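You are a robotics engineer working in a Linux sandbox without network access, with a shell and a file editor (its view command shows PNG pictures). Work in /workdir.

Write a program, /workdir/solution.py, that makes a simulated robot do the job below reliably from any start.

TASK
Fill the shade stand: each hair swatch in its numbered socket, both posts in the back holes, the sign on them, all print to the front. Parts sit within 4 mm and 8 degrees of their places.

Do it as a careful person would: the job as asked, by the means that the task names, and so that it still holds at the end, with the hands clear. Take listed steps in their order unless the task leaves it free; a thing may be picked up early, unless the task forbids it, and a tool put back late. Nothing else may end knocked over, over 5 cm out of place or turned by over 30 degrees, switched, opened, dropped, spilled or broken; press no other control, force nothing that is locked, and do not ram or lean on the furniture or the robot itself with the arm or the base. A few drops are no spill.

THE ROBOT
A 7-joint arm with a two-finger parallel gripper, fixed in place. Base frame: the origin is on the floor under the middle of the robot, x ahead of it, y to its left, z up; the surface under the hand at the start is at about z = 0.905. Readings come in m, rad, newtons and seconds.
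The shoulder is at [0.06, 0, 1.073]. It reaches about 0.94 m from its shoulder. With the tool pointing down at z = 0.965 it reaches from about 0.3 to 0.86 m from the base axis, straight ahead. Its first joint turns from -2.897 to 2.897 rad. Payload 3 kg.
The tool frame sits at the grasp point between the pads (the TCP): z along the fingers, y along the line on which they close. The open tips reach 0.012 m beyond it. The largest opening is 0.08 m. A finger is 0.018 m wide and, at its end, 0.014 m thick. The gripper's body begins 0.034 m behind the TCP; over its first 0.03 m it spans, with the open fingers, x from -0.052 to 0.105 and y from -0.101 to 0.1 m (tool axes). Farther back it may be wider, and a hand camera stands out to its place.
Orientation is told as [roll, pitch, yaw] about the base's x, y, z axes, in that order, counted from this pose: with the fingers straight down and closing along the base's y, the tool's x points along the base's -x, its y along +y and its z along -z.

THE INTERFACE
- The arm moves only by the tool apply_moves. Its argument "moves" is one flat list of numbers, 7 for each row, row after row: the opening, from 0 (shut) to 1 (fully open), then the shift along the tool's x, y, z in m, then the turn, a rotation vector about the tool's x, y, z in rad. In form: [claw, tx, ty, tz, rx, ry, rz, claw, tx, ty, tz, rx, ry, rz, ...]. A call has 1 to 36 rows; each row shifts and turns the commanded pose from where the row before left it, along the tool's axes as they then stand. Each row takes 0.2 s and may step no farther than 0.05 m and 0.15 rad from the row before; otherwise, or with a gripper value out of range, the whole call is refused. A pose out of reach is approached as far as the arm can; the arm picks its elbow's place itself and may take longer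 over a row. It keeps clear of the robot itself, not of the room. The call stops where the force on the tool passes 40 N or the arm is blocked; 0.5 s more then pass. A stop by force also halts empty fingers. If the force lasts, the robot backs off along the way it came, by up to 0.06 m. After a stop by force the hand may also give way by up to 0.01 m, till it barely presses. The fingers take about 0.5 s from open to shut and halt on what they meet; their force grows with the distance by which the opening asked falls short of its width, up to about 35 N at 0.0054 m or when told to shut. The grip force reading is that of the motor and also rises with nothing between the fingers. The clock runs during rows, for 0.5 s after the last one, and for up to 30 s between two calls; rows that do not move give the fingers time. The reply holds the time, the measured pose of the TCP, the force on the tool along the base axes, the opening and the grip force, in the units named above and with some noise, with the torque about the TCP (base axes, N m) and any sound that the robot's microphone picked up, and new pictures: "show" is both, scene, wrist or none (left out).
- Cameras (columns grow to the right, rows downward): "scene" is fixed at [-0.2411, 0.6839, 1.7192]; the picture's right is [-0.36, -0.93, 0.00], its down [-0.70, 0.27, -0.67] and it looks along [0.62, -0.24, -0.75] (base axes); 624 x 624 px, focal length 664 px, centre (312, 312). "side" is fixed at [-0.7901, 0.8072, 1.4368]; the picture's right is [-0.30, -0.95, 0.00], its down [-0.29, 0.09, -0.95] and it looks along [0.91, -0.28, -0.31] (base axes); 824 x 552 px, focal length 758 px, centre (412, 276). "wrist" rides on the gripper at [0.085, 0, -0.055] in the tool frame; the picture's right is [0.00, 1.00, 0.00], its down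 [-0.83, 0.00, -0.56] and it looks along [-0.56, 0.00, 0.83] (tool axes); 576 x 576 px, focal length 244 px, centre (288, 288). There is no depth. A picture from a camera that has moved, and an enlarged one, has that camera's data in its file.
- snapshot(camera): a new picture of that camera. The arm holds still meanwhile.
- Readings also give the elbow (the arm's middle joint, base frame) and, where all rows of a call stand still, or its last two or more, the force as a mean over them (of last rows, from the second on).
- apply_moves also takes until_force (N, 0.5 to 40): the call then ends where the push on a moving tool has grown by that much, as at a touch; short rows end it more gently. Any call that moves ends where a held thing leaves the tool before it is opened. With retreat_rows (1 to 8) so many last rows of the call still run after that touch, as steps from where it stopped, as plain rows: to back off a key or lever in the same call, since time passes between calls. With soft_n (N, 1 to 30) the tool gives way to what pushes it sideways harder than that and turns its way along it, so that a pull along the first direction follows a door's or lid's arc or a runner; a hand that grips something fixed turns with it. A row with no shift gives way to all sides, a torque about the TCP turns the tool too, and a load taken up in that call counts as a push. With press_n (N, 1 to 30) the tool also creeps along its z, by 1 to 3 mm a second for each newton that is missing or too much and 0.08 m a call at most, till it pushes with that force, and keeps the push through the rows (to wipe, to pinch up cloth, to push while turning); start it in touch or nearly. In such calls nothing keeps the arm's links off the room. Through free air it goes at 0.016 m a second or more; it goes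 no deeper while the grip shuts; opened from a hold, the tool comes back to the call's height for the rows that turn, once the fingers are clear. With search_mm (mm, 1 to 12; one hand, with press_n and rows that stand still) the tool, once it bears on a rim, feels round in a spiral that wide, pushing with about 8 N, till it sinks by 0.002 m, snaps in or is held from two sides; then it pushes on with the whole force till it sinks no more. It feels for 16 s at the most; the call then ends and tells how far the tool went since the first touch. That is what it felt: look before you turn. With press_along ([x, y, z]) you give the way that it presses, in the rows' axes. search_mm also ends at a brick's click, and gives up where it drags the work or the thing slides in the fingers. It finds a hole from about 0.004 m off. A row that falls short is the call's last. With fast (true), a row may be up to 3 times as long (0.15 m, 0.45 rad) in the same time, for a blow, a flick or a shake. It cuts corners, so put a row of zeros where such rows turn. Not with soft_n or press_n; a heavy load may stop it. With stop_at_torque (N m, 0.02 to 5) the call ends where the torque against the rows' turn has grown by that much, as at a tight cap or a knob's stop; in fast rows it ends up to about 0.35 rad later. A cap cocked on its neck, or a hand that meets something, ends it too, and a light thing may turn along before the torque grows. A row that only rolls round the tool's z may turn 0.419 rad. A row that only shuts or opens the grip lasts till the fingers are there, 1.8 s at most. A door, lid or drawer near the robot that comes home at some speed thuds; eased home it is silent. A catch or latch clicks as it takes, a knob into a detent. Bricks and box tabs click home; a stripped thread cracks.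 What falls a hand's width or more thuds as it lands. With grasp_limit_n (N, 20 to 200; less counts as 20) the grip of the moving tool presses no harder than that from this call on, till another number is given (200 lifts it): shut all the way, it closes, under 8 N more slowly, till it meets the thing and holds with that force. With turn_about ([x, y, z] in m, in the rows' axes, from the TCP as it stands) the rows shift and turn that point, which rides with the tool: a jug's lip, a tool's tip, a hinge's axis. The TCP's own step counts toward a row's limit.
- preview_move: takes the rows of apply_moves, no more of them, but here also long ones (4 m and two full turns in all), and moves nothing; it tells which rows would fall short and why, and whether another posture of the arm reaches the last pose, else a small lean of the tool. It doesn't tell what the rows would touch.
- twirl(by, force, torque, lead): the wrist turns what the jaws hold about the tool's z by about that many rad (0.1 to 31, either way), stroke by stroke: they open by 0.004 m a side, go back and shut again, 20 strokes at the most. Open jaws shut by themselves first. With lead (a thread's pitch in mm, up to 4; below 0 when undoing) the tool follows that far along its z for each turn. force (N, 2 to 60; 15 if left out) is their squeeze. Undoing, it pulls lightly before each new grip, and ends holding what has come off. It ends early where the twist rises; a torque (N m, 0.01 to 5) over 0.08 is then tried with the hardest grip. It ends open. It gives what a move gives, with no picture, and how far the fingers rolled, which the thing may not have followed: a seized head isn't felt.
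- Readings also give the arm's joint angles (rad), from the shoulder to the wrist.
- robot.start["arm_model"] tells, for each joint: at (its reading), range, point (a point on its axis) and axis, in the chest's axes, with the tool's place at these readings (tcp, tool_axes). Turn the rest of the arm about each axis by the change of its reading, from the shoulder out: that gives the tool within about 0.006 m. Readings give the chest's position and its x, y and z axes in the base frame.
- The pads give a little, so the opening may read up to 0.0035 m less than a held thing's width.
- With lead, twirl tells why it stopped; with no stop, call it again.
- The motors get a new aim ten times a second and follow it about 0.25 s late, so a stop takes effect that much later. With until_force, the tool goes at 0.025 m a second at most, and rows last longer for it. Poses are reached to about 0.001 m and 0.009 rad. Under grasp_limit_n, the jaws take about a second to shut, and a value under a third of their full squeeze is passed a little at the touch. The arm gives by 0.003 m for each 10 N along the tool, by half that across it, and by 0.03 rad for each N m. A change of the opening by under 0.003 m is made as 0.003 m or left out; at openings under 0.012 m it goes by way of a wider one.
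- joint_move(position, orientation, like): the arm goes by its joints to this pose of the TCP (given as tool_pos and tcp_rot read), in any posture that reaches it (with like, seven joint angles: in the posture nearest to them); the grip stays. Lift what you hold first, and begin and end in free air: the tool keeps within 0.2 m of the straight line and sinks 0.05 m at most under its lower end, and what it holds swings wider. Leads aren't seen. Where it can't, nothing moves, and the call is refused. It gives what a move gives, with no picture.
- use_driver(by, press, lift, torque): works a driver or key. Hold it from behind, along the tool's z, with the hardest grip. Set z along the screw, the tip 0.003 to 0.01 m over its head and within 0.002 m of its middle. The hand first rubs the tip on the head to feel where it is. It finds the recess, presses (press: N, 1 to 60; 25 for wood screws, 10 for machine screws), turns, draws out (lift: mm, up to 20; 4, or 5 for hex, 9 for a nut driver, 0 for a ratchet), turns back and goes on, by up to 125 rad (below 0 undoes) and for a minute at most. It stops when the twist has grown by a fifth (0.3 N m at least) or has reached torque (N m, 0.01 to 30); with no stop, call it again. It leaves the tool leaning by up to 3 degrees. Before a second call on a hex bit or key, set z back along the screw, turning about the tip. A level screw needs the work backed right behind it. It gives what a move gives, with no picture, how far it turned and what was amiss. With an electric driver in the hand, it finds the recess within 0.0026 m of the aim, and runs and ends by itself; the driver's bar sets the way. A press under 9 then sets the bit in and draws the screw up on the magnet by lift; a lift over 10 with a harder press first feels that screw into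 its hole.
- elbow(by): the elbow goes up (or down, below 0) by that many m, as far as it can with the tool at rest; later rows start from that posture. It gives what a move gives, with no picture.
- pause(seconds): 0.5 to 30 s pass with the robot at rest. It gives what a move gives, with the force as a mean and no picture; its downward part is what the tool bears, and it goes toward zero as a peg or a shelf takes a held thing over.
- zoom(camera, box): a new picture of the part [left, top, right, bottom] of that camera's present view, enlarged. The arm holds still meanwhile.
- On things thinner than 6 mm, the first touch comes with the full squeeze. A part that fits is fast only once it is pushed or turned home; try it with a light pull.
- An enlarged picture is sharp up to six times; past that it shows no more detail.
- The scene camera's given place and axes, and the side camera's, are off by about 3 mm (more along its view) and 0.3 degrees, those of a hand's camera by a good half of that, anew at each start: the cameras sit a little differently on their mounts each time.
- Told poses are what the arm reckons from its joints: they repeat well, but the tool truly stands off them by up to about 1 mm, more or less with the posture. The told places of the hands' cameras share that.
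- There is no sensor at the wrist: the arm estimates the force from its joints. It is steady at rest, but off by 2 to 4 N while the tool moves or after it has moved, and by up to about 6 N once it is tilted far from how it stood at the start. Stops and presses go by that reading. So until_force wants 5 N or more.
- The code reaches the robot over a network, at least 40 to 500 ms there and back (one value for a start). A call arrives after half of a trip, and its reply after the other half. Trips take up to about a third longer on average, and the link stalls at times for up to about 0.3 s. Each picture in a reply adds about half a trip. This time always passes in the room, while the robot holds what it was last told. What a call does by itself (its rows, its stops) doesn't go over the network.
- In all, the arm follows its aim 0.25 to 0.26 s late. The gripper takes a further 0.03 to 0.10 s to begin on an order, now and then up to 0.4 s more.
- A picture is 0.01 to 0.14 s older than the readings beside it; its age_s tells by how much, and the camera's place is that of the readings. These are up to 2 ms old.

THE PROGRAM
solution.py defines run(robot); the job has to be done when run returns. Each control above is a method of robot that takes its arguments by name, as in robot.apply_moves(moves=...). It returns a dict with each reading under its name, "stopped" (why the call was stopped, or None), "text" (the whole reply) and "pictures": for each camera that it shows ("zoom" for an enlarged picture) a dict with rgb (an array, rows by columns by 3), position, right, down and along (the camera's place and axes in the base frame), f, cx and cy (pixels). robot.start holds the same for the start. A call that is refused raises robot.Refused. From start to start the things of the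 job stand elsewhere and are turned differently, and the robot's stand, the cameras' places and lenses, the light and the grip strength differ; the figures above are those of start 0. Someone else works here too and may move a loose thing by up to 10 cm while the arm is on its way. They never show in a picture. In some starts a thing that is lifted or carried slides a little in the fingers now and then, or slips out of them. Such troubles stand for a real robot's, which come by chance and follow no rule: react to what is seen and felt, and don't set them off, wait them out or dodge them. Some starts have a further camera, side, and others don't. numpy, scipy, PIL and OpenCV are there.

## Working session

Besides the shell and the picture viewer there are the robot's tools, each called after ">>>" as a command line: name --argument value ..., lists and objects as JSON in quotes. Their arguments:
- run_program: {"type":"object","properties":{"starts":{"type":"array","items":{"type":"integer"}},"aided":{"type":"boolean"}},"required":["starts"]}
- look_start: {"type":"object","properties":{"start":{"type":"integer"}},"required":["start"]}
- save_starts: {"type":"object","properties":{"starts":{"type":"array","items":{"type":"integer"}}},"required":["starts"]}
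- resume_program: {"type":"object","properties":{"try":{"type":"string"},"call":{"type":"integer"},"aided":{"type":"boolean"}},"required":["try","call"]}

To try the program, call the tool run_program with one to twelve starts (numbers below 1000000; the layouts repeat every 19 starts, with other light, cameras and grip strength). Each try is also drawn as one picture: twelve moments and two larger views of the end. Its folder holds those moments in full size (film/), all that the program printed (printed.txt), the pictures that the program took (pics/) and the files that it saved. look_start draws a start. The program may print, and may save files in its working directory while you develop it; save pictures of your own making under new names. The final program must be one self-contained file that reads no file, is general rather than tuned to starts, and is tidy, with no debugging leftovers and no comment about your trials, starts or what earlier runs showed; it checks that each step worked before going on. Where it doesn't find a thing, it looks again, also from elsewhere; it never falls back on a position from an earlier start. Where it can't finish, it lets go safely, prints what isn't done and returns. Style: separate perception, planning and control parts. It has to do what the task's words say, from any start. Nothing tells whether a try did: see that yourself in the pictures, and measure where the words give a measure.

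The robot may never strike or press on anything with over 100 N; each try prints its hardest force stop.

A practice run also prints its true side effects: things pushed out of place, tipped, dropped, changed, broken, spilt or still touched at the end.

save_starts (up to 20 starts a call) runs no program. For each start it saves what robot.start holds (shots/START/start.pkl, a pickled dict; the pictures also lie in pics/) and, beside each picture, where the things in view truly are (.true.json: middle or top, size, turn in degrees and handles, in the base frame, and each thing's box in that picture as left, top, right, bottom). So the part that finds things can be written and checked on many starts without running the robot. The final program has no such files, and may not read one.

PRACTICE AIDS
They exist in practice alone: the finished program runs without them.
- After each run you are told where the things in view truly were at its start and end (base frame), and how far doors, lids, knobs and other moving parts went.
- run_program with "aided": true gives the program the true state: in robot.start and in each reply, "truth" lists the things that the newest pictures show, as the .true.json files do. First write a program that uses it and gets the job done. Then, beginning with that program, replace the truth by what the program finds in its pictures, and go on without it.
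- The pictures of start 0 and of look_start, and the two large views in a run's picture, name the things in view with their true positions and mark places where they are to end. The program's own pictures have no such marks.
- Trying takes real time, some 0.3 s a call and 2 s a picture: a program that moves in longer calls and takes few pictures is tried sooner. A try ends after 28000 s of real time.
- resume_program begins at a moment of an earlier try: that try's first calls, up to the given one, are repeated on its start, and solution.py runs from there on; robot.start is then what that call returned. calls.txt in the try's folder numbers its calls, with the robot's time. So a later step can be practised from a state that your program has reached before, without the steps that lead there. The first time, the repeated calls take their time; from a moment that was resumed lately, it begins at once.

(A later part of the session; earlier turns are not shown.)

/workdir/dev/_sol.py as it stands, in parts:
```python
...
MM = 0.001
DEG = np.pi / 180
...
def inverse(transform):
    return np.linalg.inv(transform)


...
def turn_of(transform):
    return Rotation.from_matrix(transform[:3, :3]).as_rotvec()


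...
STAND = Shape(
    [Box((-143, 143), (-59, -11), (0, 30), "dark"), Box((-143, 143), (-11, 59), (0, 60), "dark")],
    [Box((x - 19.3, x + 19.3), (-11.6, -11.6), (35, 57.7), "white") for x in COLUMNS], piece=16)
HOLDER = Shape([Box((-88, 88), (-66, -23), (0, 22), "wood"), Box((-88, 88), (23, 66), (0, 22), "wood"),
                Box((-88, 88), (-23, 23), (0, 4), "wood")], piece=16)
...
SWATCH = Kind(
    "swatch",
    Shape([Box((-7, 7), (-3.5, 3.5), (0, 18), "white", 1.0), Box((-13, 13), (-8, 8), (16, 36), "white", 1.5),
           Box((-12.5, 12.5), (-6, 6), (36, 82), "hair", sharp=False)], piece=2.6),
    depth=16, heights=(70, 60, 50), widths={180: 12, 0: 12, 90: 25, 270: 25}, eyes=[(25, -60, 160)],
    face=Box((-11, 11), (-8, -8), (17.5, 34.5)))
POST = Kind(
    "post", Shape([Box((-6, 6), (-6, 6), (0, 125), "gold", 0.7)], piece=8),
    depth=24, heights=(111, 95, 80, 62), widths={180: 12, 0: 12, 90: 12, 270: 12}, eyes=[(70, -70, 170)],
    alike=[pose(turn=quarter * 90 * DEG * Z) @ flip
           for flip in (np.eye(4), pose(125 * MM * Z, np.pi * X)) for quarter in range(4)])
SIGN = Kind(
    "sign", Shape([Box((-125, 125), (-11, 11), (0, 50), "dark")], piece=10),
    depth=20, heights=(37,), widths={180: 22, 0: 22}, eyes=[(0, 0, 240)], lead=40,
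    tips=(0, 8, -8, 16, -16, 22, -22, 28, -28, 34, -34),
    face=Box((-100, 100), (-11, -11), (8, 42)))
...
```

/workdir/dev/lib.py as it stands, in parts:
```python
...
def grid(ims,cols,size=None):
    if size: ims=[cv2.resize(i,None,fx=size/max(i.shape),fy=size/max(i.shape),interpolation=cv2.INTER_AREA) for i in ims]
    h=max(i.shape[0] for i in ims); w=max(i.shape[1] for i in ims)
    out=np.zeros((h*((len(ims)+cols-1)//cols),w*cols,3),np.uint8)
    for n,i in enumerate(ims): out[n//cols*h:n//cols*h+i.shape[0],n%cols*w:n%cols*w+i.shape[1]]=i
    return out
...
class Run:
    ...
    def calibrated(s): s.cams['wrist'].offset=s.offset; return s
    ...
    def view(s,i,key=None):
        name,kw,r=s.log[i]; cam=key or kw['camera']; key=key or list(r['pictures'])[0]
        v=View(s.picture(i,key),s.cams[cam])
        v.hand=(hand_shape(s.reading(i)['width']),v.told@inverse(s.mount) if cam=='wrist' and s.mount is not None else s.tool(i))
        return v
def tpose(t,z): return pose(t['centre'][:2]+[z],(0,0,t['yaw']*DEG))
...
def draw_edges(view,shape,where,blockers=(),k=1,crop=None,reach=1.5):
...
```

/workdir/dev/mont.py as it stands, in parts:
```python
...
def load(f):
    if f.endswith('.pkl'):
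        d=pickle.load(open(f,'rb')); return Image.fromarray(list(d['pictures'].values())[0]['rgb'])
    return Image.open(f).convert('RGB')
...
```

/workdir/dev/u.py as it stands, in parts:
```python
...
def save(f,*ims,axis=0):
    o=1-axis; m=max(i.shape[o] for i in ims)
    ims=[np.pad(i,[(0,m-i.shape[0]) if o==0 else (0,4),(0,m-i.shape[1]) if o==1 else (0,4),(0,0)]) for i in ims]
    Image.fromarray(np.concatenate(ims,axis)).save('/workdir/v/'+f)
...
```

>>> run_program --starts '[6,0,1,2,3,4,5,7,8,14]' --aided true

```text
start 6: the program crashed; ended at 40 s after 26 calls; force stops 0; side effects: none; picture: runs/009_start6/film.png
truly, at the start (base frame, m): black hair swatch middle [0.602, 0.052, 0.952], turned -16.0 degrees; brown hair swatch middle [0.138, 0.451, 0.952], turned -37.0 degrees; red hair swatch middle [0.584, 0.15, 0.952], turned -16.0 degrees; orange hair swatch middle [0.158, 0.549, 0.952], turned -37.0 degrees; gold hair swatch middle [0.068, 0.505, 0.952], turned -37.0 degrees; cream hair swatch middle [0.559, 0.064, 0.952], turned -16.0 degrees; grey hair swatch middle [0.193, 0.523, 0.952], turned -37.0 degrees; pink hair swatch middle [0.644, 0.04, 0.952], turned -16.0 degrees; purple hair swatch middle [0.173, 0.425, 0.952], turned -37.0 degrees; blue hair swatch middle [0.517, 0.076, 0.952], turned -16.0 degrees; teal hair swatch middle [0.626, 0.138, 0.952], turned -16.0 degrees; green hair swatch middle [0.103, 0.478, 0.952], turned -37.0 degrees; gold sign post middle [0.123, 0.576, 0.972], turned -37.0 degrees; gold sign post middle [0.668, 0.126, 0.972], turned -16.0 degrees; black shade sign middle [0.345, 0.224, 0.93], turned -34.0 degrees; wooden swatch holder middle [0.593, 0.101, 0.916], turned -16.0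 degrees
truly, at the end (base frame, m): black hair swatch middle [0.602, 0.052, 0.952], turned -16.0 degrees; brown hair swatch middle [0.138, 0.451, 0.952], turned -37.0 degrees; red hair swatch middle [0.584, 0.15, 0.952], turned -16.0 degrees; orange hair swatch middle [0.158, 0.549, 0.952], turned -37.0 degrees; gold hair swatch middle [0.068, 0.505, 0.952], turned -37.0 degrees; cream hair swatch middle [0.559, 0.064, 0.952], turned -16.0 degrees; grey hair swatch middle [0.193, 0.523, 0.952], turned -37.0 degrees; pink hair swatch middle [0.644, 0.04, 0.952], turned -16.0 degrees; purple hair swatch middle [0.173, 0.425, 0.952], turned -37.0 degrees; blue hair swatch middle [0.517, 0.076, 0.952], turned -16.0 degrees; teal hair swatch middle [0.626, 0.138, 0.952], turned -16.0 degrees; green hair swatch middle [0.103, 0.478, 0.952], turned -37.0 degrees; gold sign post middle [0.123, 0.576, 0.972], turned -37.0 degrees; gold sign post middle [0.668, 0.126, 0.972], turned -16.0 degrees; black shade sign middle [0.345, 0.224, 0.93], turned -34.0 degrees; black shade stand middle [0.409, 0.339, 0.935], turned -45.0 degrees
cpu 18.2 calls 28
Traceback (most recent call last):
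  File "solution.py", line 1258, in run
    _run(rec)
    ~~~~^^^^^
  File "solution.py", line 1223, in run
    Job(robot).run()
    ~~~~~~~~~~~~~~^^
  File "solution.py", line 1128, in run
    self.scout.survey()
    ~~~~~~~~~~~~~~~~~^^
  File "solution.py", line 1007, in survey
    numerals = self.find_stand()
  File "solution.py", line 1050, in find_stand
    raise Setback("the stand was not found")
<run_path>.Setback: the stand was not found

start 0: the program crashed; ended at 45 s after 26 calls; force stops 0; side effects: none; picture: runs/009_start0/film.png
truly, at the start (base frame, m): black hair swatch middle [0.605, 0.218, 0.952], turned -45.0 degrees; brown hair swatch middle [0.186, 0.662, 0.952], turned -31.0 degrees; red hair swatch middle [0.637, 0.313, 0.952], turned -45.0 degrees; orange hair swatch middle [0.194, 0.762, 0.952], turned -31.0 degrees; gold hair swatch middle [0.11, 0.707, 0.952], turned -31.0 degrees; cream hair swatch middle [0.574, 0.249, 0.952], turned -45.0 degrees; grey hair swatch middle [0.232, 0.74, 0.952], turned -31.0 degrees; pink hair swatch middle [0.636, 0.187, 0.952], turned -45.0 degrees; purple hair swatch middle [0.224, 0.64, 0.952], turned -31.0 degrees; blue hair swatch middle [0.543, 0.28, 0.952], turned -45.0 degrees; teal hair swatch middle [0.668, 0.282, 0.952], turned -45.0 degrees; green hair swatch middle [0.148, 0.685, 0.952], turned -31.0 degrees; gold sign post middle [0.156, 0.785, 0.972], turned -31.0 degrees; gold sign post middle [0.7, 0.251, 0.972], turned -45.0 degrees; black shade sign middle [0.319, 0.477, 0.93], turned -40.0 degrees; wooden swatch holder middle [0.621, 0.266, 0.916], turned -45.0 degrees
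truly, at the end (base frame, m): black hair swatch middle [0.605, 0.218, 0.952], turned -45.0 degrees; brown hair swatch middle [0.186, 0.662, 0.952], turned -31.0 degrees; red hair swatch middle [0.637, 0.313, 0.952], turned -45.0 degrees; orange hair swatch middle [0.194, 0.762, 0.952], turned -31.0 degrees; gold hair swatch middle [0.11, 0.707, 0.952], turned -31.0 degrees; cream hair swatch middle [0.574, 0.249, 0.952], turned -45.0 degrees; grey hair swatch middle [0.232, 0.74, 0.952], turned -31.0 degrees; pink hair swatch middle [0.636, 0.187, 0.952], turned -45.0 degrees; purple hair swatch middle [0.224, 0.64, 0.952], turned -31.0 degrees; blue hair swatch middle [0.543, 0.28, 0.952], turned -45.0 degrees; teal hair swatch middle [0.668, 0.282, 0.952], turned -45.0 degrees; green hair swatch middle [0.148, 0.685, 0.952], turned -31.0 degrees; gold sign post middle [0.156, 0.785, 0.972], turned -31.0 degrees; gold sign post middle [0.7, 0.251, 0.972], turned -45.0 degrees; black shade sign middle [0.319, 0.477, 0.93], turned -40.0 degrees; black shade stand middle [0.445, 0.515, 0.935], turned -45.0 degrees
cpu 18.4 calls 28
Traceback (most recent call last):
  File "solution.py", line 1258, in run
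    _run(rec)
    ~~~~^^^^^
  File "solution.py", line 1223, in run
    Job(robot).run()
    ~~~~~~~~~~~~~~^^
  File "solution.py", line 1128, in run
    self.scout.survey()
    ~~~~~~~~~~~~~~~~~^^
  File "solution.py", line 1007, in survey
    numerals = self.find_stand()
  File "solution.py", line 1050, in find_stand
    raise Setback("the stand was not found")
<run_path>.Setback: the stand was not found

start 1: the program ran to its end; ended at 385 s after 283 calls; force stops 0; side effects: none; picture: runs/009_start1/film.png
truly, at the start (base frame, m): black hair swatch middle [0.613, 0.081, 0.952], turned -61.0 degrees; brown hair swatch middle [0.174, 0.519, 0.952], turned -46.0 degrees; red hair swatch middle [0.67, 0.163, 0.952], turned -61.0 degrees; orange hair swatch middle [0.208, 0.613, 0.952], turned -46.0 degrees; gold hair swatch middle [0.113, 0.582, 0.952], turned -46.0 degrees; cream hair swatch middle [0.592, 0.12, 0.952], turned -61.0 degrees; grey hair swatch middle [0.239, 0.581, 0.952], turned -46.0 degrees; pink hair swatch middle [0.634, 0.043, 0.952], turned -61.0 degrees; purple hair swatch middle [0.205, 0.487, 0.952], turned -46.0 degrees; blue hair swatch middle [0.57, 0.158, 0.952], turned -61.0 degrees; teal hair swatch middle [0.692, 0.125, 0.952], turned -61.0 degrees; green hair swatch middle [0.143, 0.551, 0.952], turned -46.0 degrees; gold sign post middle [0.178, 0.645, 0.972], turned -46.0 degrees; gold sign post middle [0.713, 0.086, 0.972], turned -61.0 degrees; black shade sign middle [0.411, 0.259, 0.93], turned -38.0 degrees; black shade stand middle [0.445, 0.374, 0.935], turned -45.0 degrees
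truly, at the end (base frame, m): black hair swatch middle [0.339, 0.431, 0.96], turned -45.0 degrees; brown hair swatch middle [0.174, 0.519, 0.952], turned -46.0 degrees; red hair swatch middle [0.403, 0.366, 0.96], turned -45.0 degrees; orange hair swatch middle [0.208, 0.613, 0.952], turned -46.0 degrees; gold hair swatch middle [0.113, 0.582, 0.952], turned -46.0 degrees; cream hair swatch middle [0.501, 0.268, 0.96], turned -45.0 degrees; grey hair swatch middle [0.239, 0.581, 0.952], turned -46.0 degrees; pink hair swatch middle [0.405, 0.431, 0.99], turned -45.0 degrees; purple hair swatch middle [0.205, 0.487, 0.952], turned -46.0 degrees; blue hair swatch middle [0.469, 0.367, 0.99], turned -45.0 degrees; teal hair swatch middle [0.502, 0.334, 0.99], turned -45.0 degrees; green hair swatch middle [0.143, 0.551, 0.952], turned -46.0 degrees; gold sign post middle [0.178, 0.645, 0.972], turned -46.0 degrees; gold sign post middle [0.41, 0.476, 1.004], turned -45.0 degrees; black shade sign middle [0.483, 0.402, 1.051], turned -45.0 degrees; black shade stand middle [0.445, 0.374, 0.935], turned -45.0 degrees
truly, parts that move: second purple clip jaw turns from 0 (shut) to 28 (open) degrees: -0 at the start, -0 to -0 on the way, -0 at the end
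not placed: []
cpu 41.0 calls 285

start 2: the program crashed; ended at 42 s after 26 calls; force stops 0; side effects: none; picture: runs/009_start2/film.png
truly, at the start (base frame, m): black hair swatch middle [0.562, 0.089, 0.952], turned -46.0 degrees; brown hair swatch middle [0.158, 0.522, 0.952], turned -27.0 degrees; red hair swatch middle [0.596, 0.184, 0.952], turned -46.0 degrees; orange hair swatch middle [0.159, 0.622, 0.952], turned -27.0 degrees; gold hair swatch middle [0.079, 0.561, 0.952], turned -27.0 degrees; cream hair swatch middle [0.531, 0.121, 0.952], turned -46.0 degrees; grey hair swatch middle [0.198, 0.602, 0.952], turned -27.0 degrees; pink hair swatch middle [0.592, 0.058, 0.952], turned -46.0 degrees; purple hair swatch middle [0.197, 0.502, 0.952], turned -27.0 degrees; blue hair swatch middle [0.501, 0.153, 0.952], turned -46.0 degrees; teal hair swatch middle [0.626, 0.152, 0.952], turned -46.0 degrees; green hair swatch middle [0.119, 0.542, 0.952], turned -27.0 degrees; gold sign post middle [0.12, 0.642, 0.972], turned -27.0 degrees; gold sign post middle [0.657, 0.12, 0.972], turned -46.0 degrees; black shade sign middle [0.312, 0.325, 0.93], turned -52.0 degrees; wooden swatch holder middle [0.159, 0.572, 0.916], turned -27.0 degrees
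truly, at the end (base frame, m): black hair swatch middle [0.562, 0.089, 0.952], turned -46.0 degrees; brown hair swatch middle [0.158, 0.522, 0.952], turned -27.0 degrees; red hair swatch middle [0.596, 0.184, 0.952], turned -46.0 degrees; orange hair swatch middle [0.159, 0.622, 0.952], turned -27.0 degrees; gold hair swatch middle [0.079, 0.561, 0.952], turned -27.0 degrees; cream hair swatch middle [0.531, 0.121, 0.952], turned -46.0 degrees; grey hair swatch middle [0.198, 0.602, 0.952], turned -27.0 degrees; pink hair swatch middle [0.592, 0.058, 0.952], turned -46.0 degrees; purple hair swatch middle [0.197, 0.502, 0.952], turned -27.0 degrees; blue hair swatch middle [0.501, 0.153, 0.952], turned -46.0 degrees; teal hair swatch middle [0.626, 0.152, 0.952], turned -46.0 degrees; green hair swatch middle [0.119, 0.542, 0.952], turned -27.0 degrees; gold sign post middle [0.12, 0.642, 0.972], turned -27.0 degrees; gold sign post middle [0.657, 0.12, 0.972], turned -46.0 degrees; black shade sign middle [0.312, 0.325, 0.93], turned -52.0 degrees; black shade stand middle [0.409, 0.41, 0.935], turned -45.0 degrees
cpu 17.1 calls 28
Traceback (most recent call last):
  File "solution.py", line 1258, in run
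    _run(rec)
    ~~~~^^^^^
  File "solution.py", line 1223, in run
    Job(robot).run()
    ~~~~~~~~~~~~~~^^
  File "solution.py", line 1128, in run
    self.scout.survey()
    ~~~~~~~~~~~~~~~~~^^
  File "solution.py", line 1007, in survey
    numerals = self.find_stand()
  File "solution.py", line 1050, in find_stand
    raise Setback("the stand was not found")
<run_path>.Setback: the stand was not found

start 3: the program crashed; ended at 40 s after 23 calls; force stops 0; side effects: none; picture: runs/009_start3/film.png
truly, at the start (base frame, m): black hair swatch middle [0.554, 0.197, 0.952], turned -40.0 degrees; brown hair swatch middle [0.152, 0.583, 0.952], turned -38.0 degrees; red hair swatch middle [0.577, 0.294, 0.952], turned -40.0 degrees; orange hair swatch middle [0.172, 0.681, 0.952], turned -38.0 degrees; gold hair swatch middle [0.082, 0.637, 0.952], turned -38.0 degrees; cream hair swatch middle [0.52, 0.225, 0.952], turned -40.0 degrees; grey hair swatch middle [0.207, 0.654, 0.952], turned -38.0 degrees; pink hair swatch middle [0.587, 0.169, 0.952], turned -40.0 degrees; purple hair swatch middle [0.186, 0.556, 0.952], turned -38.0 degrees; blue hair swatch middle [0.486, 0.253, 0.952], turned -40.0 degrees; teal hair swatch middle [0.611, 0.266, 0.952], turned -40.0 degrees; green hair swatch middle [0.117, 0.61, 0.952], turned -38.0 degrees; gold sign post middle [0.138, 0.708, 0.972], turned -38.0 degrees; gold sign post middle [0.645, 0.238, 0.972], turned -40.0 degrees; black shade sign middle [0.34, 0.359, 0.93], turned -41.0 degrees; black shade stand middle [0.409, 0.48, 0.935], turned -45.0 degrees
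truly, at the end (base frame, m): black hair swatch middle [0.554, 0.197, 0.952], turned -40.0 degrees; brown hair swatch middle [0.152, 0.583, 0.952], turned -38.0 degrees; red hair swatch middle [0.577, 0.294, 0.952], turned -40.0 degrees; orange hair swatch middle [0.172, 0.681, 0.952], turned -38.0 degrees; gold hair swatch middle [0.082, 0.637, 0.952], turned -38.0 degrees; cream hair swatch middle [0.52, 0.225, 0.952], turned -40.0 degrees; grey hair swatch middle [0.207, 0.654, 0.952], turned -38.0 degrees; pink hair swatch middle [0.587, 0.169, 0.952], turned -40.0 degrees; purple hair swatch middle [0.186, 0.556, 0.952], turned -38.0 degrees; blue hair swatch middle [0.486, 0.253, 0.952], turned -40.0 degrees; teal hair swatch middle [0.611, 0.266, 0.952], turned -40.0 degrees; green hair swatch middle [0.117, 0.61, 0.952], turned -38.0 degrees; gold sign post middle [0.138, 0.708, 0.972], turned -38.0 degrees; gold sign post middle [0.645, 0.238, 0.972], turned -40.0 degrees; black shade sign middle [0.34, 0.359, 0.93], turned -41.0 degrees; black shade stand middle [0.409, 0.48, 0.935], turned -45.0 degrees
cpu 19.1 calls 25
Traceback (most recent call last):
  File "solution.py", line 1258, in run
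    _run(rec)
    ~~~~^^^^^
  File "solution.py", line 1223, in run
    Job(robot).run()
    ~~~~~~~~~~~~~~^^
  File "solution.py", line 1128, in run
    self.scout.survey()
    ~~~~~~~~~~~~~~~~~^^
  File "solution.py", line 1007, in survey
    numerals = self.find_stand()
  File "solution.py", line 1040, in find_stand
    above = self.view(scene.stand, (0, -110, 370), 90, STAND, 60)
  File "solution.py", line 997, in view
    raise Setback("no place to look from is in reach")
<run_path>.Setback: no place to look from is in reach

start 4: the program crashed; ended at 42 s after 26 calls; force stops 0; side effects: none; picture: runs/009_start4/film.png
truly, at the start (base frame, m): black hair swatch middle [0.467, 0.211, 0.952], turned -46.0 degrees; brown hair swatch middle [0.042, 0.592, 0.952], turned -46.0 degrees; red hair swatch middle [0.502, 0.305, 0.952], turned -46.0 degrees; orange hair swatch middle [0.076, 0.687, 0.952], turned -46.0 degrees; gold hair swatch middle [-0.019, 0.656, 0.952], turned -46.0 degrees; cream hair swatch middle [0.437, 0.243, 0.952], turned -46.0 degrees; grey hair swatch middle [0.107, 0.655, 0.952], turned -46.0 degrees; pink hair swatch middle [0.497, 0.179, 0.952], turned -46.0 degrees; purple hair swatch middle [0.073, 0.561, 0.952], turned -46.0 degrees; blue hair swatch middle [0.406, 0.275, 0.952], turned -46.0 degrees; teal hair swatch middle [0.532, 0.273, 0.952], turned -46.0 degrees; green hair swatch middle [0.011, 0.624, 0.952], turned -46.0 degrees; gold sign post middle [0.045, 0.718, 0.972], turned -46.0 degrees; gold sign post middle [0.562, 0.241, 0.972], turned -46.0 degrees; black shade sign middle [0.237, 0.436, 0.93], turned -49.0 degrees; black shade stand middle [0.339, 0.48, 0.935], turned -45.0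 degrees
truly, at the end (base frame, m): black hair swatch middle [0.467, 0.211, 0.952], turned -46.0 degrees; brown hair swatch middle [0.042, 0.592, 0.952], turned -46.0 degrees; red hair swatch middle [0.502, 0.305, 0.952], turned -46.0 degrees; orange hair swatch middle [0.076, 0.687, 0.952], turned -46.0 degrees; gold hair swatch middle [-0.019, 0.656, 0.952], turned -46.0 degrees; cream hair swatch middle [0.437, 0.243, 0.952], turned -46.0 degrees; grey hair swatch middle [0.107, 0.655, 0.952], turned -46.0 degrees; pink hair swatch middle [0.497, 0.179, 0.952], turned -46.0 degrees; purple hair swatch middle [0.073, 0.561, 0.952], turned -46.0 degrees; blue hair swatch middle [0.406, 0.275, 0.952], turned -46.0 degrees; teal hair swatch middle [0.532, 0.273, 0.952], turned -46.0 degrees; green hair swatch middle [0.011, 0.624, 0.952], turned -46.0 degrees; gold sign post middle [0.045, 0.718, 0.972], turned -46.0 degrees; gold sign post middle [0.562, 0.241, 0.972], turned -46.0 degrees; black shade sign middle [0.237, 0.436, 0.93], turned -49.0 degrees; black shade stand middle [0.339, 0.48, 0.935], turned -45.0 degrees
cpu 18.1 calls 28
Traceback (most recent call last):
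  File "solution.py", line 1258, in run
    _run(rec)
    ~~~~^^^^^
  File "solution.py", line 1223, in run
    Job(robot).run()
    ~~~~~~~~~~~~~~^^
  File "solution.py", line 1128, in run
    self.scout.survey()
    ~~~~~~~~~~~~~~~~~^^
  File "solution.py", line 1007, in survey
    numerals = self.find_stand()
  File "solution.py", line 1050, in find_stand
    raise Setback("the stand was not found")
<run_path>.Setback: the stand was not found

start 5: the program crashed; ended at 48 s after 26 calls; force stops 0; side effects: none; picture: runs/009_start5/film.png
truly, at the start (base frame, m): black hair swatch middle [0.684, 0.165, 0.952], turned -15.0 degrees; brown hair swatch middle [0.269, 0.539, 0.952], turned -46.0 degrees; red hair swatch middle [0.665, 0.264, 0.952], turned -15.0 degrees; orange hair swatch middle [0.303, 0.633, 0.952], turned -46.0 degrees; gold hair swatch middle [0.208, 0.602, 0.952], turned -46.0 degrees; cream hair swatch middle [0.641, 0.177, 0.952], turned -15.0 degrees; grey hair swatch middle [0.334, 0.602, 0.952], turned -46.0 degrees; pink hair swatch middle [0.726, 0.154, 0.952], turned -15.0 degrees; purple hair swatch middle [0.3, 0.507, 0.952], turned -46.0 degrees; blue hair swatch middle [0.599, 0.188, 0.952], turned -15.0 degrees; teal hair swatch middle [0.707, 0.252, 0.952], turned -15.0 degrees; green hair swatch middle [0.239, 0.57, 0.952], turned -46.0 degrees; gold sign post middle [0.272, 0.665, 0.972], turned -46.0 degrees; gold sign post middle [0.75, 0.241, 0.972], turned -15.0 degrees; black shade sign middle [0.449, 0.355, 0.93], turned -38.0 degrees; wooden swatch holder middle [0.286, 0.586, 0.916], turned -46.0 degrees
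truly, at the end (base frame, m): black hair swatch middle [0.684, 0.165, 0.952], turned -15.0 degrees; brown hair swatch middle [0.269, 0.539, 0.952], turned -46.0 degrees; red hair swatch middle [0.665, 0.264, 0.952], turned -15.0 degrees; orange hair swatch middle [0.303, 0.633, 0.952], turned -46.0 degrees; gold hair swatch middle [0.208, 0.602, 0.952], turned -46.0 degrees; cream hair swatch middle [0.641, 0.177, 0.952], turned -15.0 degrees; grey hair swatch middle [0.334, 0.602, 0.952], turned -46.0 degrees; pink hair swatch middle [0.726, 0.154, 0.952], turned -15.0 degrees; purple hair swatch middle [0.3, 0.507, 0.952], turned -46.0 degrees; blue hair swatch middle [0.599, 0.188, 0.952], turned -15.0 degrees; teal hair swatch middle [0.707, 0.252, 0.952], turned -15.0 degrees; green hair swatch middle [0.239, 0.57, 0.952], turned -46.0 degrees; gold sign post middle [0.272, 0.665, 0.972], turned -46.0 degrees; gold sign post middle [0.75, 0.241, 0.972], turned -15.0 degrees; black shade sign middle [0.449, 0.355, 0.93], turned -38.0 degrees; black shade stand middle [0.515, 0.445, 0.935], turned -45.0 degrees
cpu 16.9 calls 28
Traceback (most recent call last):
  File "solution.py", line 1258, in run
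    _run(rec)
    ~~~~^^^^^
  File "solution.py", line 1223, in run
    Job(robot).run()
    ~~~~~~~~~~~~~~^^
  File "solution.py", line 1128, in run
    self.scout.survey()
    ~~~~~~~~~~~~~~~~~^^
  File "solution.py", line 1007, in survey
    numerals = self.find_stand()
  File "solution.py", line 1050, in find_stand
    raise Setback("the stand was not found")
<run_path>.Setback: the stand was not found

start 7: the program ran to its end; ended at 564 s after 403 calls; force stops 0; side effects: none; picture: runs/009_start7/film.png
truly, at the start (base frame, m): black hair swatch middle [0.623, 0.141, 0.952], turned -37.0 degrees; brown hair swatch middle [0.247, 0.511, 0.952], turned -34.0 degrees; red hair swatch middle [0.642, 0.239, 0.952], turned -37.0 degrees; orange hair swatch middle [0.261, 0.61, 0.952], turned -34.0 degrees; gold hair swatch middle [0.174, 0.561, 0.952], turned -34.0 degrees; cream hair swatch middle [0.588, 0.167, 0.952], turned -37.0 degrees; grey hair swatch middle [0.298, 0.585, 0.952], turned -34.0 degrees; pink hair swatch middle [0.658, 0.114, 0.952], turned -37.0 degrees; purple hair swatch middle [0.283, 0.486, 0.952], turned -34.0 degrees; blue hair swatch middle [0.553, 0.194, 0.952], turned -37.0 degrees; teal hair swatch middle [0.677, 0.212, 0.952], turned -37.0 degrees; green hair swatch middle [0.211, 0.536, 0.952], turned -34.0 degrees; gold sign post middle [0.225, 0.635, 0.972], turned -34.0 degrees; gold sign post middle [0.712, 0.186, 0.972], turned -37.0 degrees; black shade sign middle [0.368, 0.335, 0.93], turned -42.0 degrees; wooden swatch holder middle [0.254, 0.561, 0.916], turned -34.0 degrees
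truly, at the end (base frame, m): black hair swatch middle [0.374, 0.467, 0.96], turned -45.0 degrees; brown hair swatch middle [0.407, 0.434, 0.96], turned -45.0 degrees; red hair swatch middle [0.439, 0.402, 0.96], turned -45.0 degrees; orange hair swatch middle [0.472, 0.369, 0.96], turned -45.0 degrees; gold hair swatch middle [0.504, 0.337, 0.96], turned -45.0 degrees; cream hair swatch middle [0.536, 0.304, 0.96], turned -45.0 degrees; grey hair swatch middle [0.407, 0.5, 0.99], turned -45.0 degrees; pink hair swatch middle [0.44, 0.467, 0.99], turned -44.0 degrees; purple hair swatch middle [0.472, 0.434, 0.99], turned -45.0 degrees; blue hair swatch middle [0.505, 0.402, 0.99], turned -45.0 degrees; teal hair swatch middle [0.537, 0.37, 0.99], turned -45.0 degrees; green hair swatch middle [0.57, 0.337, 0.99], turned -45.0 degrees; gold sign post middle [0.443, 0.513, 1.003], turned -45.0 degrees; gold sign post middle [0.584, 0.373, 1.003], turned -45.0 degrees; black shade sign middle [0.514, 0.442, 1.071], turned -45.0 degrees; black shade stand middle [0.48, 0.41, 0.935], turned -45.0 degrees
not placed: []
cpu 36.7 calls 405

start 8: the program ran to its end; ended at 501 s after 341 calls; force stops 0; side effects: none; picture: runs/009_start8/film.png
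truly, at the start (base frame, m): black hair swatch middle [0.534, 0.261, 0.952], turned -69.0 degrees; brown hair swatch middle [0.097, 0.631, 0.952], turned -42.0 degrees; red hair swatch middle [0.602, 0.334, 0.952], turned -69.0 degrees; orange hair swatch middle [0.124, 0.727, 0.952], turned -42.0 degrees; gold hair swatch middle [0.031, 0.69, 0.952], turned -42.0 degrees; cream hair swatch middle [0.518, 0.302, 0.952], turned -69.0 degrees; grey hair swatch middle [0.157, 0.698, 0.952], turned -42.0 degrees; pink hair swatch middle [0.549, 0.22, 0.952], turned -69.0 degrees; purple hair swatch middle [0.129, 0.601, 0.952], turned -42.0 degrees; blue hair swatch middle [0.502, 0.343, 0.952], turned -69.0 degrees; teal hair swatch middle [0.618, 0.293, 0.952], turned -69.0 degrees; green hair swatch middle [0.064, 0.66, 0.952], turned -42.0 degrees; gold sign post middle [0.091, 0.756, 0.972], turned -42.0 degrees; gold sign post middle [0.633, 0.252, 0.972], turned -69.0 degrees; black shade sign middle [0.245, 0.442, 0.93], turned -44.0 degrees; wooden swatch holder middle [0.11, 0.679, 0.916], turned -42.0 degrees
truly, at the end (base frame, m): black hair swatch middle [0.268, 0.573, 0.96], turned -45.0 degrees; brown hair swatch middle [0.3, 0.54, 0.96], turned -45.0 degrees; red hair swatch middle [0.533, 0.369, 0.918], turned -153.0 degrees; orange hair swatch middle [0.366, 0.475, 0.96], turned -45.0 degrees; gold hair swatch middle [0.399, 0.442, 0.96], turned -45.0 degrees; cream hair swatch middle [0.431, 0.41, 0.96], turned -45.0 degrees; grey hair swatch middle [0.301, 0.606, 0.99], turned -45.0 degrees; pink hair swatch middle [0.549, 0.22, 0.952], turned -69.0 degrees; purple hair swatch middle [0.367, 0.541, 0.99], turned -45.0 degrees; blue hair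 swatch middle [0.399, 0.508, 0.99], turned -46.0 degrees; teal hair swatch middle [0.432, 0.476, 0.99], turned -45.0 degrees; green hair swatch middle [0.464, 0.443, 0.99], turned -45.0 degrees; gold sign post middle [0.339, 0.618, 1.004], turned 45.0 degrees; gold sign post middle [0.633, 0.253, 0.972], turned -69.0 degrees; black shade sign middle [0.412, 0.544, 1.051], turned -45.0 degrees; black shade stand middle [0.374, 0.516, 0.935], turned -45.0 degrees
swatch 3: the hand was stopped while carrying it
swatch 8: the fingers met something on their way down
not placed: ['swatch 3', 'swatch 8']
cpu 27.4 calls 343

start 14: the program ran to its end; ended at 476 s after 352 calls; force stops 0; side effects: none; picture: runs/009_start14/film.png
truly, at the start (base frame, m): black hair swatch middle [0.613, 0.289, 0.952], turned -58.0 degrees; brown hair swatch middle [0.122, 0.695, 0.952], turned -58.0 degrees; red hair swatch middle [0.666, 0.374, 0.952], turned -58.0 degrees; orange hair swatch middle [0.175, 0.78, 0.952], turned -58.0 degrees; gold hair swatch middle [0.076, 0.77, 0.952], turned -58.0 degrees; cream hair swatch middle [0.59, 0.326, 0.952], turned -58.0 degrees; grey hair swatch middle [0.198, 0.743, 0.952], turned -58.0 degrees; pink hair swatch middle [0.636, 0.252, 0.952], turned -58.0 degrees; purple hair swatch middle [0.145, 0.658, 0.952], turned -58.0 degrees; blue hair swatch middle [0.567, 0.364, 0.952], turned -58.0 degrees; teal hair swatch middle [0.689, 0.337, 0.952], turned -58.0 degrees; green hair swatch middle [0.099, 0.733, 0.952], turned -58.0 degrees; gold sign post middle [0.152, 0.817, 0.972], turned -58.0 degrees; gold sign post middle [0.713, 0.299, 0.972], turned -58.0 degrees; black shade sign middle [0.33,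 0.473, 0.93], turned -35.0 degrees; black shade stand middle [0.409, 0.551, 0.935], turned -45.0 degrees
truly, at the end (base frame, m): black hair swatch middle [0.304, 0.607, 0.96], turned -45.0 degrees; brown hair swatch middle [0.122, 0.695, 0.952], turned -58.0 degrees; red hair swatch middle [0.368, 0.543, 0.96], turned -45.0 degrees; orange hair swatch middle [0.401, 0.509, 0.96], turned -45.0 degrees; gold hair swatch middle [0.433, 0.478, 0.96], turned -45.0 degrees; cream hair swatch middle [0.466, 0.445, 0.96], turned -45.0 degrees; grey hair swatch middle [0.336, 0.641, 0.99], turned -46.0 degrees; pink hair swatch middle [0.369, 0.608, 0.99], turned -45.0 degrees; purple hair swatch middle [0.401, 0.576, 0.99], turned -45.0 degrees; blue hair swatch middle [0.434, 0.544, 0.99], turned -45.0 degrees; teal hair swatch middle [0.467, 0.511, 0.99], turned -45.0 degrees; green hair swatch middle [0.499, 0.478, 0.99], turned -45.0 degrees; gold sign post middle [0.372, 0.655, 1.003], turned -45.0 degrees; gold sign post middle [0.514, 0.513, 1.003], turned -45.0 degrees; black shade sign middle [0.443, 0.585, 1.071], turned -45.0 degrees; black shade stand middle [0.409, 0.551, 0.935], turned -45.0 degrees
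swatch 2: it is not where it was
not placed: ['swatch 2']
cpu 26.9 calls 354
```

```bash
cd /workdir/dev && cat > sup.py <<'E'
from lib import *
for d in sorted(glob.glob('/workdir/runs/'+sys.argv[1])):
    log=pickle.load(open(d+'/log.pkl','rb')); by={}
    for name,kw,r in log:
        for n in r['notes']:
            if n[0]=='fit': by.setdefault(n[1]+':'+n[2][3],[]).append(n[2][2])
            elif n[0]=='calibrate': by.setdefault('cal',[]).append(n[2][2])
    print(os.path.basename(d))
    for k,v in by.items(): print('  ',k,' '.join(f'{x*100:.0f}' for x in v))
E
python sup.py '009*'
```

```text
009_start0
   find_stand:stand 24 28 24 16 24 16
009_start1
   find_stand:stand 41
   cal 67
   measure_holder:holder 74 48 60 48 81 82 16 18 4 4 6 17 11 10 6 10 6 16 62 48 48 40
   read_holder:swatch 100 96 92 90 5 95 84 5
   read_holder:post 30 98
   confirm:sign 61 61
   confirm:swatch 81 100 87 100 100 100
   measure_in_hand:swatch 81 77 65 95 100 100 100 100 82 100 100 96 93 66 100 100 85 100 100 100 80 100 100 100
   confirm:post 100
   measure_in_hand:post 100 91 79 77
   measure_in_hand:sign 100 100 63 86
009_start14
   find_stand:stand 45
   cal 67
   measure_holder:holder 85 82 83 80
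   read_holder:swatch 100 100 100 93 0 92 80 4 100 100 93 93 2 85 94 0
   read_holder:post 93 28 24 100
   confirm:sign 59 59
   confirm:swatch 100 47 100 100 100 100 100 91 81 100 100 100
   measure_in_hand:swatch 82 84 72 96 79 100 96 94 49 71 100 100 9 87 76 73 76 100 100 100 81 62 65 96 67 59 58 50 71 84 100 100 82 100 100 100 59 100 100 100 59 100 100 100
   confirm:post 100 100
   measure_in_hand:post 100 88 88 94 86 100 100 100
   measure_in_hand:sign 100 100 100 100
009_start2
   find_stand:stand 24 20 24 16 24 19
009_start3
   find_stand:stand 12 20 12 17 23
009_start4
   find_stand:stand 12 14 13 15 14 10
009_start5
   find_stand:stand 24 16 26 14 23 8
009_start6
   find_stand:stand 14 9 16 15 16 13
009_start7
   find_stand:stand 56
   cal 76
   measure_holder:holder 82 61 79 52 3 3 14 15 6 16 16 15 78 81 82 80
   confirm:sign 63 59
   read_holder:swatch 100 100 100 100 0 93 94 0 96 100 100 93 4 93 94 4
   read_holder:post 19 100 100 20
   confirm:swatch 100 81 100 100 90 59 100 90 90 100 100 59
   measure_in_hand:swatch 65 73 92 96 61 79 100 100 78 100 100 100 15 97 100 100 100 100 100 100 75 100 96 96 41 84 96 100 61 55 32 24 70 85 100 100 74 100 96 100 70 100 100 100 35 97 100 100
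   confirm:post 100 100
   measure_in_hand:post 81 95 95 94 100 91 87 78
   measure_in_hand:sign 52 81 100 100
009_start8
   find_stand:stand 40
   cal 74
   measure_holder:holder 48 48 83 71 73 82
   read_holder:swatch 72 79 70 69 0 85 55 6 65 100 89 95 7 100 92 0
   read_holder:post 20 32 98 33
   confirm:sign 65 61
   confirm:swatch 100 100 100 100 90 100 100 100 100 100 100 100
   measure_in_hand:swatch 77 56 63 92 67 67 100 100 51 85 100 100 88 100 100 100 96 100 100 92 66 62 69 94 82 100 100 100 100 100 100 100 55 100 100 100 59 100 100 100
   confirm:post 100
   measure_in_hand:post 100 93 95 87
   measure_in_hand:sign 100 100 100 100
```

```bash
cd /workdir/dev && cat > k20.py <<'E'
from lib import *
ims=[]
for s in (0,2,3,4,5,6):
    R=Run(f'009_start{s}'); i=R.shots[0]; v=R.view(i); n=[n for n in R.log[i+1][2]['notes'] if n[0]=='fit'][0]
    T=[t for t in R.log[0][2]['truth'] if 'stand' in t['name']]
    for l in R.log:
        if not T and 'truth' in l[2]: T=[t for t in l[2]['truth'] if 'shade stand' in t['name']]
    tp=tpose(T[0],0.905); D=inverse(tp)@n[2][0]; E=inverse(tp)@n[2][1]
    print(s,(D[:3,3]/MM).round(1),(turn_of(D)/DEG).round(1),(E[:3,3]/MM).round(1),(turn_of(E)/DEG).round(1),n[2][2])
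    ims.append(draw_edges(v,STAND,n[2][1]))
save('a.png',grid(ims,3))
E
python k20.py
```

```text
0 [-2.  3.  0.] [ 0.   0.  -0.3] [-1.2  0.6  0. ] [0. 0. 0.] 0.23663840497336053
2 [-9.  4.  0.] [0.  0.  0.9] [0.2 0.2 0. ] [ 0.   0.  -0.2] 0.2382294565973958
3 [-3.7 -4.2  0. ] [ 0.   0.  -0.2] [0.5 3.4 0. ] [0.  0.  0.2] 0.11967314852911294
4 [1.7 3.7 0. ] [ 0.   0.  -1.2] [0.7 1.6 0. ] [ 0.  0. -0.] 0.12455596302634225
5 [-8.4  4.7  0. ] [0.  0.  1.8] [ 0.5 -1.9  0. ] [ 0.   0.  -0.1] 0.23906828387014387
6 [1.8 5.3 0. ] [ 0.   0.  -0.3] [-1.  -2.6  0. ] [ 0.  0. -0.] 0.13687835115983105
```

View /workdir/v/a.png

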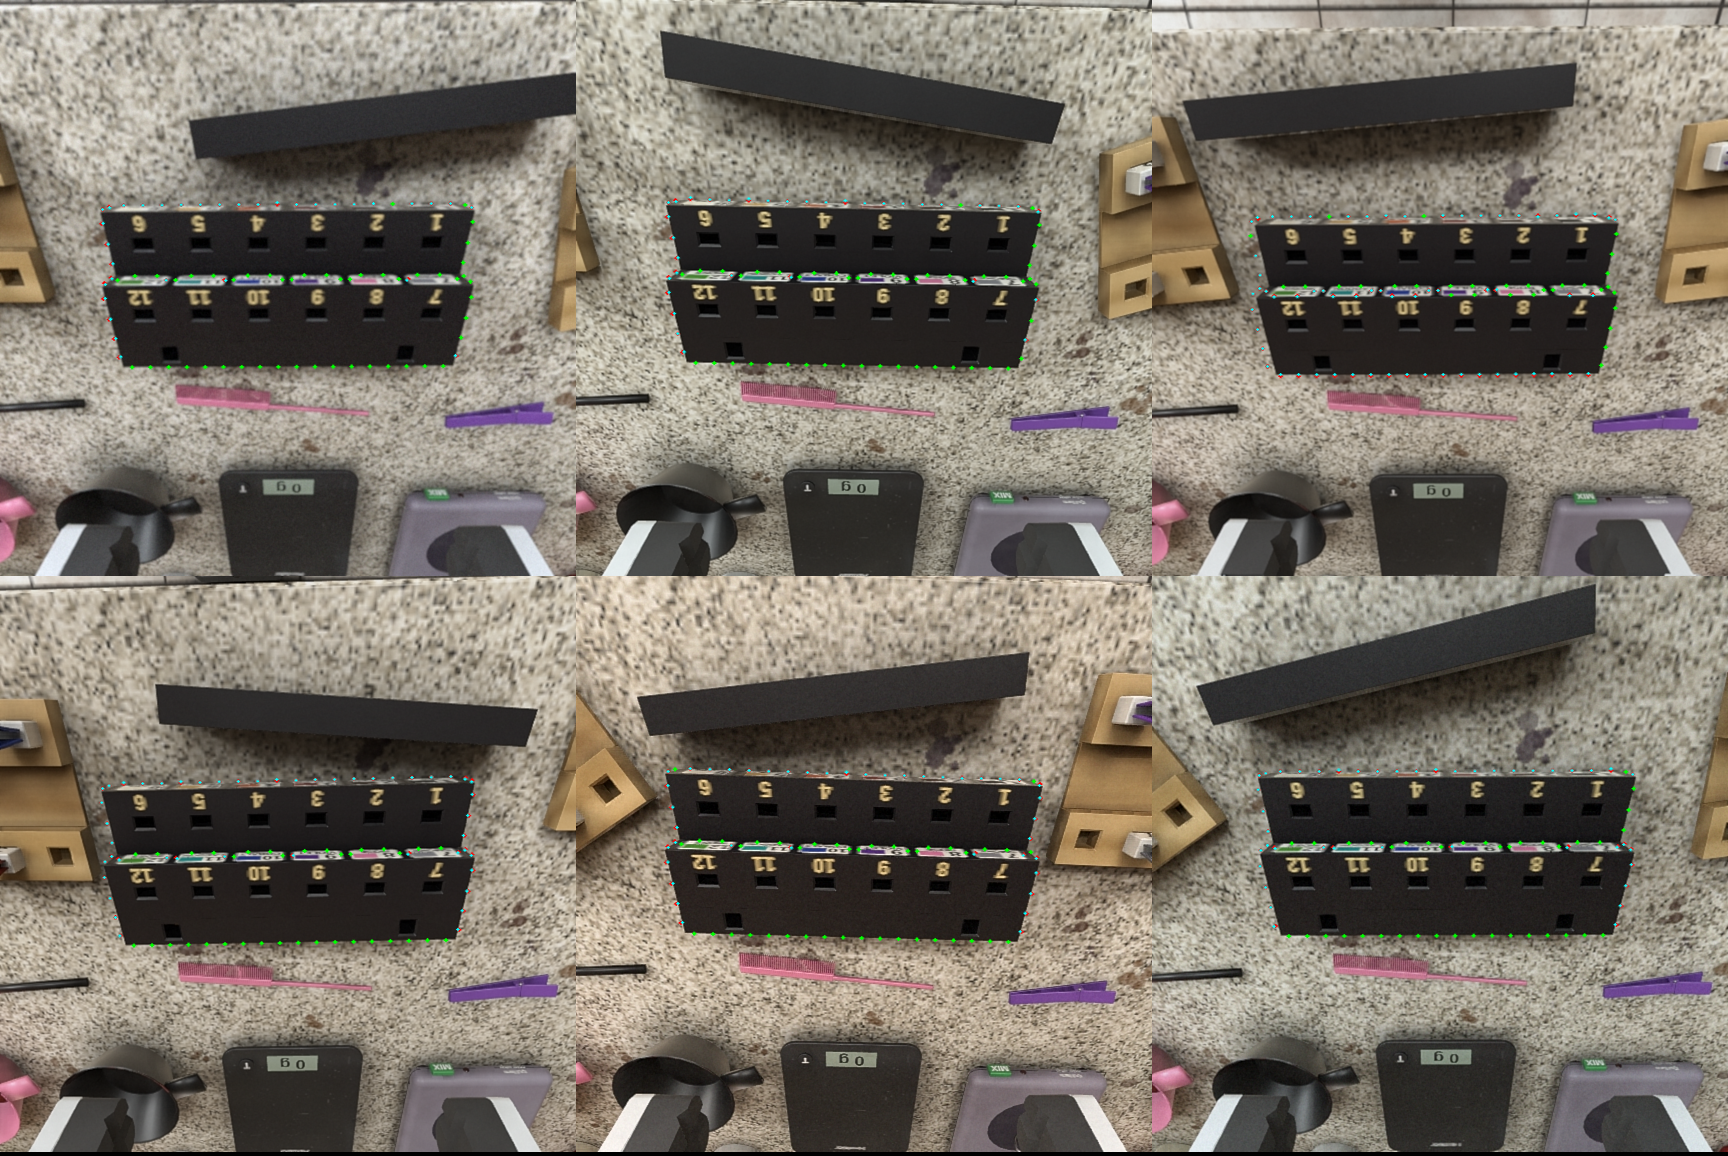

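```bash
cd /workdir/dev && cat > low.py <<'E'
"""low.py RUNGLOB who max : pictures of fits with low support"""
from lib import *
SH=dict(swatch=SWATCH.shape,post=POST.shape,sign=SIGN.shape,holder=HOLDER,stand=STAND)
ims=[]; lo,hi=float(sys.argv[3]),float(sys.argv[4])
for d in sorted(glob.glob('/workdir/runs/'+sys.argv[1])):
    R=Run(d)
    if R.offset is None: continue
    R.calibrated()
    for i in R.shots:
        ns=[n for n in R.log[i+1][2]['notes'] if n[0]=='fit' and (n[1]+':'+str(n[2][3])).startswith(sys.argv[2])]
        if ns and lo<=ns[-1][2][2]<=hi:
            n=ns[-1]; im=draw_edges(R.view(i),SH[n[2][3]],n[2][1]); cv2.putText(im,f'{os.path.basename(d)[4:]} {i} {n[2][2]:.2f}',(5,25),0,0.8,(255,255,0),2); ims.append(im)
print(len(ims)); ims=ims[:12]
save(sys.argv[5] if len(sys.argv)>5 else 'a.png',grid(ims,3 if len(ims)<=6 else 4,576 if len(ims)<=6 else 440))
E
python low.py '009*' measure_holder 0.3 0.75 a.png; python low.py '009*' confirm 0.3 0.6 b.png
```

```text
8
6
```

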